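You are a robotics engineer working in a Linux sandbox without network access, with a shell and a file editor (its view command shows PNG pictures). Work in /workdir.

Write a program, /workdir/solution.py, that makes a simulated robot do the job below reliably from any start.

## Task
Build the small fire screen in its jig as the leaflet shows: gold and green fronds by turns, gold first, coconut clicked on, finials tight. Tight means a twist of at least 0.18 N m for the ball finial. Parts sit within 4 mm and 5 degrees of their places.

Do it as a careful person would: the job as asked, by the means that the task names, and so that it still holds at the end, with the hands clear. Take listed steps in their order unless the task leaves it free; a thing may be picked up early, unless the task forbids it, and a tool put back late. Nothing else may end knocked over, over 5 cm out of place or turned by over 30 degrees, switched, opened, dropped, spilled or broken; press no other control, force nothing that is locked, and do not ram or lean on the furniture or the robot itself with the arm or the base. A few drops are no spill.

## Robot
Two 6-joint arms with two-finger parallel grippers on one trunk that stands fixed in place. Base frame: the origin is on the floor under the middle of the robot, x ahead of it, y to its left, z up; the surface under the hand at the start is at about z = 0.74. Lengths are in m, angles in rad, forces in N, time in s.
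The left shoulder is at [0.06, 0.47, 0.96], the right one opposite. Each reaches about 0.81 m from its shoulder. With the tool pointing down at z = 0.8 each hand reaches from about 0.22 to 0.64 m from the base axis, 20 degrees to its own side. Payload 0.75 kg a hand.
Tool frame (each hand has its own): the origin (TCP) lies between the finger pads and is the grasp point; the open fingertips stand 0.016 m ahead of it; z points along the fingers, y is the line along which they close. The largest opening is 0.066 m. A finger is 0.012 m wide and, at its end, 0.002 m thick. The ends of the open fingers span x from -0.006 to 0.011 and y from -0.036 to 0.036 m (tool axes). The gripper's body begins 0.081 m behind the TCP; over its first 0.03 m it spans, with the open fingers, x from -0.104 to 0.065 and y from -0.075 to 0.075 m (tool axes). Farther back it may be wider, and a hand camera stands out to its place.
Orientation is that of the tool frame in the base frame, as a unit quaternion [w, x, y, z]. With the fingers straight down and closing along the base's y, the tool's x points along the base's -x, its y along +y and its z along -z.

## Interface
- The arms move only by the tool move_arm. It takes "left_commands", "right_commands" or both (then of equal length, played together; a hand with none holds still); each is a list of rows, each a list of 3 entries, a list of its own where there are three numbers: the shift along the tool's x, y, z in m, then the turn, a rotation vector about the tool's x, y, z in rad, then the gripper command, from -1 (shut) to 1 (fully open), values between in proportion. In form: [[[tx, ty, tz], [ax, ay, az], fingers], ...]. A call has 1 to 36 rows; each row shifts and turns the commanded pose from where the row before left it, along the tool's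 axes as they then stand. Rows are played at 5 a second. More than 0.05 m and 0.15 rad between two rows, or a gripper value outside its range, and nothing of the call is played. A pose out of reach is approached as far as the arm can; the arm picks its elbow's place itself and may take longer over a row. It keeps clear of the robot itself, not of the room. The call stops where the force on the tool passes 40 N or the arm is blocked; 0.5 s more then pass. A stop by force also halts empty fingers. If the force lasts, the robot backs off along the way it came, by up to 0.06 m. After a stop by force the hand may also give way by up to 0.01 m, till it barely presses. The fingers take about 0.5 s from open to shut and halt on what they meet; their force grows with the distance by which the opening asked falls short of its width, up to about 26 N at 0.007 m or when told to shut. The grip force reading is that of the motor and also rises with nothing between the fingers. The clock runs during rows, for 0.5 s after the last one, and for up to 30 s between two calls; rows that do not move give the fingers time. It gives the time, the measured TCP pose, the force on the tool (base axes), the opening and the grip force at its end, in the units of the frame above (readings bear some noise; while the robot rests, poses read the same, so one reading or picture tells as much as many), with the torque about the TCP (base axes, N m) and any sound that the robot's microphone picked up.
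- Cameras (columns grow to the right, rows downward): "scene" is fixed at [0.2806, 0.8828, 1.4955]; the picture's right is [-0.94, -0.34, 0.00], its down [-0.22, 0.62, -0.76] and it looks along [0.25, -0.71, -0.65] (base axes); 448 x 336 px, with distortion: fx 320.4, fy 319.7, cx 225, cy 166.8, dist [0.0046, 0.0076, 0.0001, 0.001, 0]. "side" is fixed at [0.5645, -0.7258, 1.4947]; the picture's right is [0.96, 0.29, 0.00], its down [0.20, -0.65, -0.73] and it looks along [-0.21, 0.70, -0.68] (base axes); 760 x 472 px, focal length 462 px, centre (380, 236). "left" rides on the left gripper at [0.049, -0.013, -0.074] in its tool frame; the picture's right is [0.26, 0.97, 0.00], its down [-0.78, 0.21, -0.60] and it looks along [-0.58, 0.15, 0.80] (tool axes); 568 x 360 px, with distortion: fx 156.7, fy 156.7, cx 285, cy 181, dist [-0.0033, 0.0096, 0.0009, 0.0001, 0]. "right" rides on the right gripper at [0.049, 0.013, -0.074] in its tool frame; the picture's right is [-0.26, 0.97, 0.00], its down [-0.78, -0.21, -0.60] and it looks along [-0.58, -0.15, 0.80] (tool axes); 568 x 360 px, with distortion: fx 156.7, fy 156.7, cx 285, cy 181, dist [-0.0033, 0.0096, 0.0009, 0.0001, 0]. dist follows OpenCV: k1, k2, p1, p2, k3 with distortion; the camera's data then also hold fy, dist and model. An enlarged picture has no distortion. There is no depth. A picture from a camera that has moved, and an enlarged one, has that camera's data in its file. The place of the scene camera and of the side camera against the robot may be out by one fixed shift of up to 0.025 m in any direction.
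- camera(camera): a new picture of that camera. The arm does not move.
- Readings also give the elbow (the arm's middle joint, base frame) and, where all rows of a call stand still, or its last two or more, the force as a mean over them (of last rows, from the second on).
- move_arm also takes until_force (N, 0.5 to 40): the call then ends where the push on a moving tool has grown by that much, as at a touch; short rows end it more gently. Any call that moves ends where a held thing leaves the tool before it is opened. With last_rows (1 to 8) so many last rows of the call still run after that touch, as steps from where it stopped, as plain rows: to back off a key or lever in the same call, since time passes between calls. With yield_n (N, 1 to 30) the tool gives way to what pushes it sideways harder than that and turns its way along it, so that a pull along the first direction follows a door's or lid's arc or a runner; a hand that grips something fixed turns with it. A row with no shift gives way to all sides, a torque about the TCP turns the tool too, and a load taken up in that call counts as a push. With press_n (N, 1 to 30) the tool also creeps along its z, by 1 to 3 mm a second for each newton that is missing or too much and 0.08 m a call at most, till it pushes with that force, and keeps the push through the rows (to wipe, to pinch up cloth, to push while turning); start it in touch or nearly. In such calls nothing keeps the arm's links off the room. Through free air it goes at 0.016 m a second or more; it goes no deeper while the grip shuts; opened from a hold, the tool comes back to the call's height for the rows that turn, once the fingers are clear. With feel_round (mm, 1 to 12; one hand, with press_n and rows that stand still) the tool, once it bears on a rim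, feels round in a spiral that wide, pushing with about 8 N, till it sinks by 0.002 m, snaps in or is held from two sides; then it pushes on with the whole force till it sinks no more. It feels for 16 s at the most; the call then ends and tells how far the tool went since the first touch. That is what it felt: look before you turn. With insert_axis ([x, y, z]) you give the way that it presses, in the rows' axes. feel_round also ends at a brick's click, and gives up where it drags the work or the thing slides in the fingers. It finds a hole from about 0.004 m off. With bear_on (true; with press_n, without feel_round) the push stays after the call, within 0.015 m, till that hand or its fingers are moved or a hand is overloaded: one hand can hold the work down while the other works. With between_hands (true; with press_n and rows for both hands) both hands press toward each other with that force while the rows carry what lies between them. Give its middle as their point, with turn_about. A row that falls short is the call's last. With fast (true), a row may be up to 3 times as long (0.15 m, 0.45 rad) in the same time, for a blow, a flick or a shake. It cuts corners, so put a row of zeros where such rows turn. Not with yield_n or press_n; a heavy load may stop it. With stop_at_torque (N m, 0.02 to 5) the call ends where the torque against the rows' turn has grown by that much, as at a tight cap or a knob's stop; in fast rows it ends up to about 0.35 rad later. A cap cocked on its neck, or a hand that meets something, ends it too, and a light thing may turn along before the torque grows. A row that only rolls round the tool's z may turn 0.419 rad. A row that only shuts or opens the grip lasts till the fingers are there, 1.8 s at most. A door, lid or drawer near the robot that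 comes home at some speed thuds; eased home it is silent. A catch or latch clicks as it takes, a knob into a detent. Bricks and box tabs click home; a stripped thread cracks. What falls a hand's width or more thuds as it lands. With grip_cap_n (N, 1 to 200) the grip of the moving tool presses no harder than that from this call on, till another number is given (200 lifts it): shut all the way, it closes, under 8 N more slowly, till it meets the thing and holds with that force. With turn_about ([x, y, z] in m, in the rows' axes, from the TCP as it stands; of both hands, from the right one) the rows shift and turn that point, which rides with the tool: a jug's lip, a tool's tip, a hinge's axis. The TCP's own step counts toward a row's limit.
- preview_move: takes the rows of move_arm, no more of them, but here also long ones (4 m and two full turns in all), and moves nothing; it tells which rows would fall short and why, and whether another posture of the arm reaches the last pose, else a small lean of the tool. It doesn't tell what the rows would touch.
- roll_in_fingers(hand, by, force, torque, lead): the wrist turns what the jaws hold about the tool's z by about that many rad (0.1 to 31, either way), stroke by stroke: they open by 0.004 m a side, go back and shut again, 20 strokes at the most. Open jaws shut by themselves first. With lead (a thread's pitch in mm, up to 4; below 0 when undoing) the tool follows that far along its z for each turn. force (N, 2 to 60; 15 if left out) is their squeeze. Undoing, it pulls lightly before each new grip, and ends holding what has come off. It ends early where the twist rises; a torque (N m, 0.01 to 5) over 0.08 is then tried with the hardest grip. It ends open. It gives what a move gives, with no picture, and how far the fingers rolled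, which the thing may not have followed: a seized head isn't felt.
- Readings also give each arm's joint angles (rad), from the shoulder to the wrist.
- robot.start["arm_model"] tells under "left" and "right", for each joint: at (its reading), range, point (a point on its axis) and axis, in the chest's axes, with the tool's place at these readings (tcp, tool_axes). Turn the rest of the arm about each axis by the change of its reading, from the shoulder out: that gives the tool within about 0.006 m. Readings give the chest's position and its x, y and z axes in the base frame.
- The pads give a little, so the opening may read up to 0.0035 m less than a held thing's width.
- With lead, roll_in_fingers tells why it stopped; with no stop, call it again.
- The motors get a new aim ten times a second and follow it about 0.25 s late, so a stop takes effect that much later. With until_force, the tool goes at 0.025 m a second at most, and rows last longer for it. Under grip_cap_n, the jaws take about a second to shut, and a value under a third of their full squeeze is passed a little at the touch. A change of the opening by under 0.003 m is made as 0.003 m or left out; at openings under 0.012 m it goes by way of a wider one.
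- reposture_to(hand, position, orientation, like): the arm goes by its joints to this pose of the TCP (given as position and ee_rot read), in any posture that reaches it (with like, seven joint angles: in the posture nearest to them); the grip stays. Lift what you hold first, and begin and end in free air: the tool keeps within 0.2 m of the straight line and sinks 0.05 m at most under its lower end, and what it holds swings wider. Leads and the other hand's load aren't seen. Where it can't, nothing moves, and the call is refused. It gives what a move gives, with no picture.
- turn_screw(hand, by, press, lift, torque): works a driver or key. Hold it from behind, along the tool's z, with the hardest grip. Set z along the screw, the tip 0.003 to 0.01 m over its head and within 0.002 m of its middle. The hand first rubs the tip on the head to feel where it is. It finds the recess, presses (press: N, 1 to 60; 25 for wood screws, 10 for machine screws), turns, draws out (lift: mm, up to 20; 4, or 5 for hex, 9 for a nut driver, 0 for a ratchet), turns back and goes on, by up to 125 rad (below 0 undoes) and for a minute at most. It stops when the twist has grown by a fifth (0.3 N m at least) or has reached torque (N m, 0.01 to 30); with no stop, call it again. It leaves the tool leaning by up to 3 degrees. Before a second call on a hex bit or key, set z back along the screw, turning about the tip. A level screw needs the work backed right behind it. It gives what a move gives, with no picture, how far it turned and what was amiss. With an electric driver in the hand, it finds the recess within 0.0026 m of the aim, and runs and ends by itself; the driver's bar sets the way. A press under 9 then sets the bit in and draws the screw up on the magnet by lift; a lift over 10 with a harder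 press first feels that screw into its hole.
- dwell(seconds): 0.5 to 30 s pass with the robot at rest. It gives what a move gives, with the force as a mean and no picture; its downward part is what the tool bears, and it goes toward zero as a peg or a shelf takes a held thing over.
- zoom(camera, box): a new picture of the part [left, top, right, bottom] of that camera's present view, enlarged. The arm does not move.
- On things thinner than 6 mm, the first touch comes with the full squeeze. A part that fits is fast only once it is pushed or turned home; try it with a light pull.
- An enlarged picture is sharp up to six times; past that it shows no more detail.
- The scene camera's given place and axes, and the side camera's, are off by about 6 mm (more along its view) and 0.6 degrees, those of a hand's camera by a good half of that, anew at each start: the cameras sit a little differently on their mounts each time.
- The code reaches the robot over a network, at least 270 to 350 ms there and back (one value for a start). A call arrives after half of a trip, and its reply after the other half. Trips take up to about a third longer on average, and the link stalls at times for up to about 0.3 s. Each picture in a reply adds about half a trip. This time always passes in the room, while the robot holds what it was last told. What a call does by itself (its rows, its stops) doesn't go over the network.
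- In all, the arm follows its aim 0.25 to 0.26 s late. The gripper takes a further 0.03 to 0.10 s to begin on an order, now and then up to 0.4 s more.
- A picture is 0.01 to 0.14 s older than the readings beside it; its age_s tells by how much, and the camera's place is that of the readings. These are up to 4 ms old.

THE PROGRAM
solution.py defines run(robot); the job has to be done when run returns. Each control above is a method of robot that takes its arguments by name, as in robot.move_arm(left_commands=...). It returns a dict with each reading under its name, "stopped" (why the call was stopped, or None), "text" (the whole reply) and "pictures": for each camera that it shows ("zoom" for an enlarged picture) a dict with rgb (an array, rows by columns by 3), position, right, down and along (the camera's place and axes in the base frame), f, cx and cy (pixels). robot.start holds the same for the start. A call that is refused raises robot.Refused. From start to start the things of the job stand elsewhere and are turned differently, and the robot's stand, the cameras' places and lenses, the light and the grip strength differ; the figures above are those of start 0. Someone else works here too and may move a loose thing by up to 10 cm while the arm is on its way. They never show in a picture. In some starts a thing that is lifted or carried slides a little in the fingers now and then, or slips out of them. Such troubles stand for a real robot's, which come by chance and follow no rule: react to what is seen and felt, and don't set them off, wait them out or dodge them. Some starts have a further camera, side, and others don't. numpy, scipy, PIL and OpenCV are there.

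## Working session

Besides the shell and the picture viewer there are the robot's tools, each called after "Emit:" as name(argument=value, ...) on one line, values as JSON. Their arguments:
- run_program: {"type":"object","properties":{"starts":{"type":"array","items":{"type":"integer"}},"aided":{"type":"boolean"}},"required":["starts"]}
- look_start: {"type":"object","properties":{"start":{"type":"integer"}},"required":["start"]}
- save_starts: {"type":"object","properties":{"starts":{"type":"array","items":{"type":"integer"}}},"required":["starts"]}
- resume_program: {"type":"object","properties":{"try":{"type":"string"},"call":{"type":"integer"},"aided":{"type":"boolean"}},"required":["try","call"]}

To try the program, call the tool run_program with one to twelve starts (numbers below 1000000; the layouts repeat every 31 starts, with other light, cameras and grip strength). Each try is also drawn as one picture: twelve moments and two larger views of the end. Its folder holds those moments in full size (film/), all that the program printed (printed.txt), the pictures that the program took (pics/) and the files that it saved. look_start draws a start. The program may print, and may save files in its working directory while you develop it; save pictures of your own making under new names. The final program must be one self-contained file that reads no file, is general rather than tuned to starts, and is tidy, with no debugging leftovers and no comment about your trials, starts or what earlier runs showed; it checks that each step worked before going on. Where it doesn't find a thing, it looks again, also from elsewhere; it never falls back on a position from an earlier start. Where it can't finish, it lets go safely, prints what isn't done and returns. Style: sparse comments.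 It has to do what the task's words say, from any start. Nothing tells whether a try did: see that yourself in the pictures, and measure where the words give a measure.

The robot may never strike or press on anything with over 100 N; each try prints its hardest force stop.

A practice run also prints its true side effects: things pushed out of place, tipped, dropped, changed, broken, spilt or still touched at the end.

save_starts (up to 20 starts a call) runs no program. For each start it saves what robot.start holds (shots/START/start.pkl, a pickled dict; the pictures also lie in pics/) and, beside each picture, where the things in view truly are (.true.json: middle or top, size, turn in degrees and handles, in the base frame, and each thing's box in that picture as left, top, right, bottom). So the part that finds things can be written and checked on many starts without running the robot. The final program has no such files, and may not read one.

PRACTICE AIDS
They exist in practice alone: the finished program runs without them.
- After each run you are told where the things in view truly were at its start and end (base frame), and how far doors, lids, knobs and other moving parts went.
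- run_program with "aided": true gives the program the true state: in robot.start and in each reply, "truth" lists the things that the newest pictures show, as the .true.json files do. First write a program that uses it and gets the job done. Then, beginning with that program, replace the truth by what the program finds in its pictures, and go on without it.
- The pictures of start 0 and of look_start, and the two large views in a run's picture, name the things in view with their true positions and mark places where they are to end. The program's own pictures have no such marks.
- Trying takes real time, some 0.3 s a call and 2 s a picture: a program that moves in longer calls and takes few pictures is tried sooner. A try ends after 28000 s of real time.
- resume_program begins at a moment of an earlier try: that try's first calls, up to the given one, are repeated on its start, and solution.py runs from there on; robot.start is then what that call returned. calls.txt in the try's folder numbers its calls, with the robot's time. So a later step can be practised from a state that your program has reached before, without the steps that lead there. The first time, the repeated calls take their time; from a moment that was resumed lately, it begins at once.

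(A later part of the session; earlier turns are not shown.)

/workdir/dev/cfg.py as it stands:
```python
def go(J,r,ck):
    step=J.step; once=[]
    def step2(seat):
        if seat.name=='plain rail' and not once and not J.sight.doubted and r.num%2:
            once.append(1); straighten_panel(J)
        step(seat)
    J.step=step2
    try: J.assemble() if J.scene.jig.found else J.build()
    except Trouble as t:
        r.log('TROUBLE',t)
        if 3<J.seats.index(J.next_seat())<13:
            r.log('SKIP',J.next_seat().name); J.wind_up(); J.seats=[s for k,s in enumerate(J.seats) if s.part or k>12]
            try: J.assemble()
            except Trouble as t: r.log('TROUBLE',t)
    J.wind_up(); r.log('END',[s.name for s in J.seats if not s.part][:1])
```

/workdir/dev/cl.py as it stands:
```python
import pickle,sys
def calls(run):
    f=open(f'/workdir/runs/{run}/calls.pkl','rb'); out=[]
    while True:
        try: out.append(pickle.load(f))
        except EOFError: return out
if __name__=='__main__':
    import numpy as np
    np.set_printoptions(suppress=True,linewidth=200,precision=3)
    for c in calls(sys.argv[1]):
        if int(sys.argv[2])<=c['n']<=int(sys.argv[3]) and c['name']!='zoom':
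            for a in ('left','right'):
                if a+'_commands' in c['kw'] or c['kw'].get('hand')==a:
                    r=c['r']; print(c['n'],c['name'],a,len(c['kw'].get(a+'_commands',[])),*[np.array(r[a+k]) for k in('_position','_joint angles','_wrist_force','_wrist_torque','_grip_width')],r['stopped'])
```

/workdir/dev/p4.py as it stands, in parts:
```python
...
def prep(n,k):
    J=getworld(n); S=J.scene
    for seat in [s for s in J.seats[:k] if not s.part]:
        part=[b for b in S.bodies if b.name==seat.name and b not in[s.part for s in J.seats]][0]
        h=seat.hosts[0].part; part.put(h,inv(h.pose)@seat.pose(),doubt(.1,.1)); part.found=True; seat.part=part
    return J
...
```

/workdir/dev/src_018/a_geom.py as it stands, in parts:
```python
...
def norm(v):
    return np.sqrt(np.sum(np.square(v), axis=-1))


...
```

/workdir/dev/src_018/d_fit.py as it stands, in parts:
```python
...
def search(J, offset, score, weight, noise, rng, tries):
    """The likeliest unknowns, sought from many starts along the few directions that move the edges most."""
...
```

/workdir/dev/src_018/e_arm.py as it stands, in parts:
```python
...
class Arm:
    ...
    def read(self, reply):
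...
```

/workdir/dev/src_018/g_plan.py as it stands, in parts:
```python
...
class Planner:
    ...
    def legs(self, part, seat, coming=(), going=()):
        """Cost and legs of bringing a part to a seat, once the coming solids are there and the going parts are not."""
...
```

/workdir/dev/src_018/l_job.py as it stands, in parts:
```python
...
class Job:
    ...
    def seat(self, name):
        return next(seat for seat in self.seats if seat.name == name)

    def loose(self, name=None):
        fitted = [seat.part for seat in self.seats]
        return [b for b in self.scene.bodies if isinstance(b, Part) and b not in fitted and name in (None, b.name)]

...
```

```bash
cd /workdir; sed -n '/^class Clues/,/^class Scene/p' src/f_scene.py | cut -c1-140; ./lr 018_start145 616 650 170 | grep -v "^[0-9]* --" | awk '{k=$1 $2; if(c[k]++<2) print}' | cut -c1-170 | head -30
```

```text
class Clues:
    """The colour labels of a view, marked where known things hide or account for them."""

    def __init__(self, view, solids):
        self.view, self.C = view, view.frame.pose
        grid = np.moveaxis(np.indices(view.labels[::3, ::3].shape)[::-1], 0, -1) * 3 + 1.0
        self.rays = view.rays(grid) @ self.C[:3, :3].T
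        self.depth, self.labels = np.full(grid.shape[:2], np.inf), view.labels.copy()
        self.add(solids)

    def add(self, solids):
        depth, material, _ = (v.reshape(self.depth.shape) for v in first_hits(solids, self.C[:3, 3], self.rays.reshape(-1, 3)))
        self.depth = np.minimum(self.depth, depth)
        alike = SHOWN_AS[material]
        for axis in (0, 1):
            alike = alike.repeat(3, axis)
            alike = alike | np.roll(alike, 2, axis) | np.roll(alike, -2, axis)
        rows, columns = self.labels.shape
        taken = (alike[:rows, :columns] >> self.view.labels) & 1 > 0
        self.labels[taken] = self.view.labels[taken] + TAKEN

    def votes(self, X, materials, table):
        local = apply(inv(self.C).astype(np.float32), X)
        uv = self.view.project(local)
        u, v = np.clip(uv + 0.5, 0, self.view.size - 1).astype(int).T
        shown = self.view.inside(uv) & (norm(local) < self.depth[v // 3, u // 3] + 8 * MM)
        return table[materials, self.labels[v, u]] * shown

    def sightings(self, material, heights, rng):
        """Points at these heights that random free pixels of this colour may show."""
        v, u = np.nonzero((VOTES[material] > 0.55)[self.labels])
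        if len(u) == 0:
            return np.zeros((len(heights), 3))
        i = rng.integers(len(u), size=len(heights))
        rays = self.view.rays(np.stack([u[i], v[i]], -1)) @ self.C[:3, :3].T
        return self.C[:3, 3] + rays * (heights[:, None] - self.C[2, 3]) / np.minimum(rays[:, 2:], -1e-3)


def in_workspace(X):
    return ((X[..., :2] > WORKSPACE[0]) & (X[..., :2] < WORKSPACE[1])).all(-1)


def as_solids(frames):
    return [(f.shape, f.pose, -0.15 * MM if isinstance(f, Body) else 1.2 * MM) for f in frames]


def table_pixels(view):
    C, uv = view.frame.pose, np.indices(view.size // 5).reshape(2, -1).T * 5
    rays = view.rays(uv) @ C[:3, :3].T
    X = C[:3, 3] + rays * (TABLE_Z - C[2, 3]) / np.minimum(rays[:, 2:], -1e-3)
    free = np.isinf(first_hits(as_solids(view.robot), C[:3, 3], rays)[0])
    u, v = uv[free & (np.abs(X[:, :2] - (0.5, 0)) < (0.2, 0.55)).all(1)].T
    return view.rgb[v, u]


class Scene:
616 ===== plain rail call 616
616 plan finial [inf inf inf] []
616 plan finial [3.64] ['fit left at [0, 0, 28] tilt 25>24 lee 0.13 0.31 q4 0.9 1.3']
617 travel left 3 27 [2. -1.2 3.1] [-0.3 -0.5 -0.4] [-0.97 0.94 0.94 -0.22 0.87 0.51]
619 look finial [ld] [-1.6 -2.2 1.7] [0.6 -0.7 -0.1] finial:0.11/939 green rac:0.96/1761 rail rack:0.41/1279
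621 look finial [ldrs] [0.9 -0.8 1.2] [0. 0.4 0.6] finial:0.06/1340 green rac:0.92/3138 rail rack:0.98/3527
621 look finial [ldrs] [2.7 -0.1 -12.4] [-0.3 1.5 3.1] finial:0.10/1247 green rac:0.92/3118 rail rack:0.98/3541
621 TROUBLE the finial is not where it was expected
623 travel left 2 24 [-1.5 -0.5 0.7] [-0.2 0.1 -0.3] [-0.13 -1. 2.34 -0.49 1.17 0.67]
630 find finial [array([0.15, 1065.84]), array([0.34, 900.]), array([0.26, 1064.]), array([0.26, 1092.]), array([0.15, 1112.]), array([0.13, 992.]), array([0.49, 968.]), 
630 plan finial [inf inf inf] []
630 plan finial [inf inf inf] []
630 TROUBLE no grip brings the finial to its place
631 plan finial [inf inf inf] []
631 plan finial [inf inf inf] []
631 TROUBLE no grip brings the finial to its place
634 travel right 4 8 [1. -1.3 0.3] [-0.4 -0.2 -0.3] [0.7 0.49 2.6 -0.03 -0.97 -0.04]
636 look finial [rd] [0.5 -0.7 -0.3] [0.2 -0.3 0.2] finial:0.12/689 green rac:0.92/2683 foot rack:1.00/765
638 look finial [rdsl] [0.2 -0.3 -0.1] [0.5 0.7 0.4] finial:0.08/979 green rac:0.90/4587 foot rack:0.93/2226
638 look finial [rdsl] [-10.9 -2.2 -3.] [3.6 6.8 5.6] finial:0.18/1034 green rac:0.90/4716 foot rack:0.93/2228
638 TROUBLE the finial is not where it was expected
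642 travel right 4 10 [0.4 1.3 -2.] [-0.1 0.8 0.1] [0.17 -0.96 2.33 0.42 1.16 -0.71]
649 find finial [array([0.18, 1044.]), array([0.05, 1000.]), array([0.17, 1044.]), array([0.18, 992.]), array([0.44, 1076.]), array([0.55, 1036.]), array([0.95, 1060.])] 
649 plan finial [inf inf inf] []
649 plan finial [inf inf inf] []
649 TROUBLE no grip brings the finial to its place
650 plan finial [inf inf inf] []
650 plan finial [inf inf inf] []
650 TROUBLE no grip brings the finial to its place
650 TROUBLE no grip brings the finial to its place
```

```bash
cd /workdir; ./lr 018_start127 805 810 170 | cut -c1-170 | grep -v plan; ./lr 018_start129 1729 1734 170 | cut -c1-170| grep -v plan; echo; ./lr 018_start127 440 466 150 | grep -v "^[0-9]* --" | cut -c1-150; ./lr 018_start127 750 754 150 | cut -c1-150; ./lr 018_start129 1901 1904 150 | cut -c1-150; ./lr 018_start152 705 719 150 | grep -v look | cut -c1-150
```

```text
805 -- call 805
806 travel left 2 25 [-9.1 -6.3 1.7] [-0. 0.8 -0.3] [-1.27 0.95 0.91 0.23 0.92 -0.58]
808 look finial [ld] [-0.6 0.2 -0.5] [0.4 0.6 -0.4] finial:0.99/1032 green rac:0.96/1278 rail rack:0.96/1343
809 glide 0.0 [-5.2 -3. 0.3] [-0.1 0.5 0.1] [-3. 7. 0.7] [-0.06 -0.06 -0.05] 
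810 glide 0.0 [-5.6 -1.6 -0.5] [0.1 0.2 -0.] [3.1 -8.2 -1.9] [-0.09 0.05 -0.01] 
810 TROUBLE the hand is blocked at the finial
810 -- call 810
1729 ===== plain rail call 1729
1730 travel left 3 30 [-9. 1. -1.2] [0.1 -0. -1.6] [-1.24 0.88 1.06 0.25 0.87 -0.6]
1732 look finial [ld] [-0.5 0.2 -0.5] [0.6 0.6 -0.] finial:0.99/1041 green rac:0.98/1231 rail rack:0.97/1305
1733 glide 0.0 [-7.5 0.2 -1.1] [0.1 0.2 -0.6] [-3. 6.4 1.] [0.02 0.06 0.02] 
1734 glide 0.0 [-6.1 0.3 -1.1] [0.2 -0.1 -0.5] [2.3 -6.1 -1.5] [-0.06 0.01 -0.04] 
1734 TROUBLE the hand is blocked at the finial
1734 -- call 1734

441 look upright gold frond [ld] [0.4 -0.7 0.4] [-0.5 0.6 0.6] upright g:0.63/1409 trunk:0.72/174 socketed :0.92/785 foot:0.97/445 jig:0.90/700
441 look upright gold frond [ld] [0.4 -0.7 0.4] [-0.6 0.7 0.7] upright g:0.63/1409 trunk:0.72/174 socketed :0.92/785 foot:0.97/445 jig:0.90/700
441 look upright gold frond [ld] [0.5 -0.8 0.6] [-0.6 0.8 0.8] upright g:0.64/1430 trunk:0.77/174 socketed :0.90/782 foot:0.97/460 jig:0.90/700
441 look upright gold frond [ld] [2.1 -3.2 -3.5] [1.9 3. 5.5] upright g:0.55/1409 trunk:0.55/215 socketed :0.92/778 foot:0.97/460 jig:0.92/700
441 look upright gold frond [ld] [4.6 -8.2 9.7] [-2.9 -0.1 1.] upright g:0.69/1439 trunk:0.53/129 socketed :0.90/783 foot:0.97/452 jig:0.90/700
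441 look upright gold frond [ld] [0.7 19.1 -11.8] [26.5 2.3 -2.6] upright g:0.62/1722 trunk:0.50/234 socketed :0.90/782 foot:0.97/460 jig:0.90/700
441 look upright gold frond [ld] [10.4 -19.3 26.3] [-25.5 -2.7 6.6] upright g:0.75/1103 trunk:0.42/125 socketed :0.92/778 foot:0.97/460 jig:0.90/700
441 misfit [28.87 21.13 23.16] [9.8 -18.1 29.3] [-21.9 -3.3 6.8]
441 lean 12.5 False [-0.69 0.77 0.44 -0.06 1.76 1.07]
442 glide -5 [4. 2.1 -7.1] [0.6 0.5 1.4] [8.8 -5.5 1.6] [0.02 0.12 0.13] 
442 level 1 20.3
442 lean 12.75 False [-0.72 0.8 0.43 0.01 1.77 1.05]
443 glide -3 [6.8 7.4 -2.9] [0.4 0.1 1.8] [1.1 0.9 4.4] [-0.17 0.03 0.17] 
443 level 0 10.4
443 lean 11.5 False [-0.72 0.81 0.44 0. 1.76 1.04]
444 glide -3 [4.9 3.4 -0.3] [-0.1 -0.2 1.4] [-0.6 3.5 2.4] [-0.08 -0.06 0.22] 
444 level 0 -0.2
444 lean 11.5 False [-0.72 0.81 0.45 0. 1.76 1.04]
445 glide 0.0 [3.7 2.6 0.4] [-0.3 -0.2 1.3] [8.6 -6.3 2.] [0.12 0. 0.22] 
447 look upright gold frond [ld] [-2.9 -0.7 1.9] [-2. 2.1 0.3] upright g:0.64/1062 trunk:0.33/338 socketed :0.74/1371 foot:0.95/472 jig:0.89/1449
448 look upright gold frond [lds] [-3.9 1.3 -0.9] [0. 2.8 -0.] upright g:0.58/1279 trunk:0.37/494 socketed :0.69/1485 foot:0.94/471 jig:0.88/1661
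448 look upright gold frond [lds] [-8.4 -2.8 3.3] [-7.5 0.6 -7.2] upright g:0.78/1602 trunk:0.27/492 socketed :0.72/1437 foot:0.94/471 jig:0.88/1653
448 misfit [2.93 6.93 14.28] [-6.5 2.5 2.9] [-4.4 -13. -4.]
448 misfit [2.93 6.93 14.28] [-6.5 2.5 2.9] [-4.4 -13. -4.]
448 TROUBLE the left arm cannot follow a straight line
450 travel left 2 19 [0.7 -0.9 -0.2] [0. -0. -0.3] [-0.14 -0.93 2.32 -0.5 1.13 0.74]
450 review trunk
453 look trunk [dls] [0.6 0.1 -0.5] [-0.7 -0.5 3.3] trunk:0.85/1134 socketed :0.88/4262 foot:0.92/253 jig:0.92/2169
454 plan upright gold frond [12.71] ['hand over left at [10, 43, 40] tilt 45>121 lee 0.78 0.63 q4 1.1 1.4', 'fit right at [0, 0, 7] tilt 79>53 lee 0.6
456 travel left 2 40 [0.3 1.6 -0.] [-0.1 0.2 -0.1] [-1.18 0.59 1.62 2.41 1.44 -2.07]
457 travel right 2 21 [-0.7 0.8 2.9] [0.2 0. 0.2] [1.3 0.07 1.62 -1.42 0.95 2.09]
459 look upright gold frond [rd] [0.7 -3.3 1.3] [3.7 -2.6 -5.2] upright g:0.78/1318 rail rack:0.97/330
460 glide 0.0 [0.4 0.6 1.8] [0.1 0. 0.1] [-1.7 -2.8 -0.3] [0.02 0.04 -0.07] 
461 glide 0.0 [0.4 1.1 1.3] [-0. -0.1 0.1] [0.6 2.2 1.8] [0.01 0.04 0.03] 
462 grip upright gold frond 19.8 20.8
464 glide 0.0 [0.2 1.2 0.9] [-0.3 -0.1 -0.] [1.5 -4.8 -2.7] [0.06 0.05 -0.09] 
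464 TROUBLE no clear path for the left arm
464 plan upright gold frond [2.4] ['fit right at [1, 0, 7] tilt 82>53 lee 0.68 0.38 q4 1.0 0.6']
465 travel right 4 30 [-1.1 2.5 -1.3] [0.3 0.1 -0.2] [0.79 0.63 1.06 0.59 0.65 2.35]
750 glide -8 [1.8 1.7 1.] [-0.1 -0.1 -0.] [1.1 -0.6 3.5] [-0.17 0.07 -0.05] 
750 level 2 12.2
750 lean 3.75 False [-0.4 0.86 0.43 -0.76 1.76 0.9]
751 glide 0.0 [5.5 3.3 -0.] [-0.4 -1. 0.6] [-0.5 1.5 -2.9] [0.03 -0.34 0.16] 
753 look plain rail [ld] [0.7 -1.1 0.2] [0.6 -3.5 -0.] plain rai:0.83/1699 upright:0.97/217 foot:0.87/189 jig:0.78/133 panel:0.92/212 socketed :0.88/2
753 misfit [12.43 1.61 0.63] [-0.9 1.9 12.4] [0.1 0.8 -0.]
753 misfit [12.43 1.61 0.63] [-0.9 1.9 12.4] [0.1 0.8 -0.]
754 TROUBLE the left arm cannot follow a straight line
754 -- call 754
1901 glide -4 [3.1 5.3 -0.8] [-0.8 -0.5 2.4] [5.3 -2.5 3.2] [-0.02 -0.03 0.38] 
1901 stroke 36 {} 22.3 26.0 0.38 False
1903 glide 0.0 [0.7 0.3 0.1] [-0.1 0. 0.1] [-6.2 4. -2.8] [-0.05 -0.05 -0.03] 
1904 TROUBLE the left arm cannot follow a straight line
1904 -- call 1904
1904 plan finial [1.59] ['fit left at [0, 0, 28] tilt 22>21 lee 0.46 0.46 q4 1.3 1.3']
705 glide -3 [0.1 0.3 1.5] [-0.4 -0.4 -0.1] [-6.5 2.9 -4.4] [-0.22 -0.21 0.04] 
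705 level 0 1.6
705 lean -1.25 True [-0.41 0.9 0.45 -0.66 1.44 1.12]
706 glide 0.0 [0.6 0.1 0.3] [-0.2 -0.3 -0.2] [-8. 3.7 -6.8] [-0.18 -0.1 0.05] 
710 misfit [1.9 1.44 0.45] [-0.6 3.5 1.9] [0.6 0.2 0.]
711 glide 0.0 [0. -0. -0.4] [-0. -0. 0.1] [-5.8 2.9 -4.4] [-0.27 -0.14 0.1] 
713 glide 0.0 [-0.2 -1.4 2.2] [0.1 -0.2 -0.1] [8.9 -3.7 0.7] [0.09 0.01 -0.02] 
714 glide 0.0 [0.2 -0.3 1.] [-0.3 -0. -0.2] [8.9 -3.6 1.2] [0.06 0.03 -0.04] 
716 glide 0.0 [0.2 1.8 2.3] [0. -0. 0.1] [-0.2 -0.4 -1.4] [-0.01 -0.06 0.09] 
719 panel lean -1.2 abs -3.3 rail 0.2 base [-0.5 9.1 24.]
719 misfit [1.59 3.67 0.74] [-0.6 9.1 1.6] [-1.4 -0.3 179.9]
719 TROUBLE the panel does not sit in its channel
```

```bash
cd /workdir/dev; cat > t.py <<'E'
import sys,re,glob
from cl import calls
for f in sorted(glob.glob('/workdir/runs/01[78]_*/log.txt')):
    run=f.split('/')[3]; L=open(f).read(); m=re.search(r'\[(\d+) [^\]]*\] ===== panel',L)
    if not m: continue
    on=int(m[1]); v=[]
    for c in calls(run):
        t=c['r'].get('truth') or []
        g=lambda n:next((x for x in t if n in x['name']),None); p=g('panel'); s=g('arched')
        if p and s and c['n']>on-(45 if '152' in run else 14) and abs(p['centre'][2]-.917)<.01:
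            y=round((p['centre'][1]-s['centre'][1])*1e3)
            if not v or v[-1][1]!=y: v.append((c['n']-on,y))
    print(run,re.findall(r'base \[(.*?)\]',L[:m.start()])[-1],v[:9],v[-1])
E
python t.py | cut -c1-200; cd ..; rm -f v/*; python mont.py v/a.png 2 0.6 $(ls runs/018_start127/look_0808_*.jpg | head -1) $(ls runs/018_start129/look_1732_*.jpg | head -1); python dev/cl.py 018_start129 1730 1734; grep -n "^LIMITS\|^def leeway" -A3 src/e_arm.py | head -12
```

```text
1730 move_arm left 30 [ 0.297 -0.1    0.813] [ 1.237  0.881  0.     1.056 -0.25   0.874  0.602] [-2.2  5.4  1.9] [0.   0.05 0.05] 0.0375 None
1733 move_arm left 7 [ 0.311 -0.113  0.771] [ 1.22   1.037  0.     0.89  -0.23   0.899  0.585] [-3.   6.4  1. ] [0.02 0.06 0.02] 0.0375 None
1734 move_arm left 5 [ 0.292 -0.1    0.811] [ 1.244  0.892  0.     1.037 -0.241  0.904  0.606] [ 2.3 -6.1 -1.5] [-0.06  0.01 -0.04] 0.0375 None
51:def leeway(q):
52-    """How far the joints are from their limits, a straight elbow and a straight wrist."""
53-    limits = np.minimum(q - LOWEST, HIGHEST - q).min(-1)
54-    return np.minimum(limits, np.minimum(0.6 * (q[..., 2] - ELBOW_OFFSET - 0.2), np.abs(q[..., 4]) - 0.2))Traceback (most recent call last):
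  File "/workdir/dev/t.py", line 13, in <module>
    print(run,re.findall(r'base \[(.*?)\]',L[:m.start()])[-1],v[:9],v[-1])
              ~~~~~~~~~~~~~~~~~~~~~~~~~~~~~~~~~~~~~~~~~~~^^^^
IndexError: list index out of range
```

View /workdir/v/a.png

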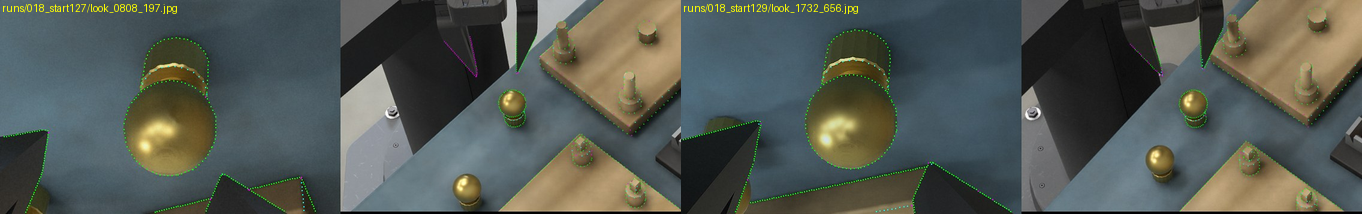

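```bash
cd /workdir/dev; sed -i 's/L\[:m.start()\])\[-1\]/L[:m.start()])[-1:]/' t.py; python t.py | cut -c1-170;  cat > t.py <<'E'
import re,glob,numpy as np
D=[]
for f in sorted(glob.glob('/workdir/runs/01[5678]_*/log.txt')):
    for m in re.finditer(r'travel (\w+) \d+ \d+ \[(.*?)\]mm \[.*?\]deg \[(.*?)\]',open(f).read()):
        q=np.array(m[3].split(),float); D.append([q[0]*(1 if m[1]=='right' else -1),q[1],q[2],np.linalg.norm(np.array(m[2].split(),float)),m[1]=='left'])
D=np.array(D); D=D[D[:,0]>1.0]
for a in np.arange(1.0,1.45,.1):
    print(round(a,1),[ (lambda x: f'{len(x)}:{np.median(x):.0f}/{x.max():.0f}' if len(x) else '-')(D[(D[:,0]>=a)&(D[:,0]<a+.1)&(D[:,1]>=b)&(D[:,1]<b+.2),3]) for b in np.arange(0,1.3,.2)])
E
python t.py; grep -n "LOWEST" ../src/e_arm.py | head -2
```

```text
017_start101 [] [(-11, 162), (-8, 161), (5, 160), (9, 158), (37, 159), (40, 158), (41, 159), (47, 158), (57, 160)] (308, 162)
017_start102 [] [(-10, -158), (-9, -159), (85, -160), (269, -159), (274, -160), (285, -159), (286, -160), (291, -159), (293, -160)] (442, -158)
017_start103 [] [(-13, -158), (-9, -159), (-8, -160), (9, -161), (17, -162), (262, -161), (266, -160)] (266, -160)
017_start106 [] [(-9, 162), (-8, 161), (-5, 160), (89, 161), (339, 160)] (339, 160)
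017_start107 [] [(-10, 161), (9, 158), (152, 159), (296, 160), (297, 159)] (297, 159)
017_start116 [] [(-9, 160), (53, 159)] (53, 159)
017_start121 [] [(-8, -164), (-5, -162), (26, -163), (28, -162), (38, -163), (41, -164), (44, -163), (83, -162), (110, -163)] (159, -163)
017_start95 [] [(-10, 163), (-5, 162), (9, 158), (21, 159), (25, 158), (154, 159), (170, 158), (204, 159), (227, 158)] (593, 158)
017_start97 [] [(-13, -157), (-9, -158), (9, -162), (12, -161), (193, -160), (281, -161), (283, -160), (291, -161), (297, -160)] (330, -159)
018_start124 [' 1.   3.5 23.6'] [(-13, 162), (45, 163), (47, 162), (90, 163), (91, 162), (94, 163), (95, 162), (98, 163), (99, 162)] (229, 162)
018_start126 [' 0.7  0.1 22.8'] [(-13, 163), (84, 162), (91, 163), (96, 162), (97, 163), (100, 162), (101, 163), (104, 162), (153, 163)] (560, 161)
018_start127 [' 0.4  0.8 23. '] [(-13, -157), (-12, -158), (64, -157), (65, -158), (66, -157), (69, -158), (93, -159), (115, -160)] (115, -160)
018_start129 [' 0.   1.7 22.8'] [(-13, 162), (-11, 161), (58, 160), (59, 161), (62, 160), (66, 161), (95, 160), (275, 159), (277, 160)] (1358, 161)
018_start130 [' 0.1  3.3 23.9'] [(-13, -158), (42, -159), (76, -158), (86, -159), (87, -158), (89, -159), (90, -158), (212, -159), (213, -158)] (356, -159)
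018_start134 ['-0.5  1.9 23.2'] [(-13, -157), (-12, -158), (153, -157), (154, -158), (157, -157), (158, -158), (179, -157), (181, -158), (184, -157)] (410, -159)
018_start135 [' 0.3 -1.5 22.2'] [(-12, -159), (-11, -160), (127, -159), (184, -158), (192, -159), (193, -158), (199, -159), (200, -158), (214, -159)] (214, -159)
018_start139 [' 0.1  3.5 23.8'] [(-13, 163), (45, 162), (382, 161), (487, 160)] (487, 160)
018_start145 [' 1.7  1.3 23. '] [(-13, -160)] (-13, -160)
018_start152 ['-0.8 -0.1 21.7'] [(-44, 163), (-36, 162), (-16, 159), (-15, 160), (-13, 159), (140, 160), (141, 159), (147, 160), (384, 159)] (390, 159)
1.0 ['12:2/4', '8:1/3', '24:2/63', '25:2/6', '19:2/11', '2:3/3', '-']
1.1 ['12:2/4', '14:2/17', '13:2/3', '11:2/5', '29:2/23', '1:3/3', '-']
1.2 ['7:3/4', '13:2/16', '13:2/4', '10:2/4', '8:4/11', '3:4/11', '-']
1.3 ['2:4/6', '4:1/2', '4:2/5', '6:2/4', '3:3/3', '2:2/2', '-']
1.4 ['1:1/1', '-', '-', '-', '-', '-', '-']
4:LOWEST = np.array([-3.05, -1.81, 0.04, -3.05, -1.83, -3.05])
53:    limits = np.minimum(q - LOWEST, HIGHEST - q).min(-1)
```

```bash
cd /workdir/dev; cat > t.py <<'E'
from p4 import *
import time,resource,tracemalloc
J=prep('018_125@-1',8); seat=J.seats[8]; P=J.planner; part=J.loose(seat.name)[0]
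print(resource.getrusage(0).ru_maxrss/1e3)
tracemalloc.start()
for nm,o in (('check',Station),('__init__',Station),('relay',Planner),('free_poses',Planner),('meeting_poses',Planner)):
    def wrap(f,nm=nm):
        def g(*a,**k):
            tracemalloc.reset_peak(); r=f(*a,**k); pk[nm]=max(pk.get(nm,0),tracemalloc.get_traced_memory()[1]//10**6); return r
        return g
    setattr(o,nm,wrap(getattr(o,nm)))
pk={}
t=time.time(); c,l=P.legs(part,seat); print(time.time()-t,pk,resource.getrusage(0).ru_maxrss/1e3)
E
timeout 300 python t.py 2>&1 | tail -8| cut -c1-250; tail -3 /workdir/runs/018_start125/calls.txt; wc /workdir/runs/018_start125/printed.txt; dmesg 2>/dev/null | tail -3; cat /sys/fs/cgroup/memory.events 2>/dev/null; grep -n "except\|traceback" main.py
```

```text
144.788
plan rising gold frond [  inf 42.03] ['hand over left at [0, 0, 7] tilt 11>102 lee 0.42 0.65 q4 1.2 1.1', 'keep right at [-5, 31, 10] tilt 79>127 lee 0.65 0.58 q4 1.2 1.6']
9.881118297576904 {'__init__': 317, 'check': 101, 'free_poses': 145, 'meeting_poses': 94, 'relay': 97} 575.732
323 555.7 s zoom
324 556.2 s zoom
325 557.8 s dwell
0 0 0 /workdir/runs/018_start125/printed.txt
3:import traceback
22:    except Exception: r.log('CRASH',traceback.format_exc()[-900:])
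```

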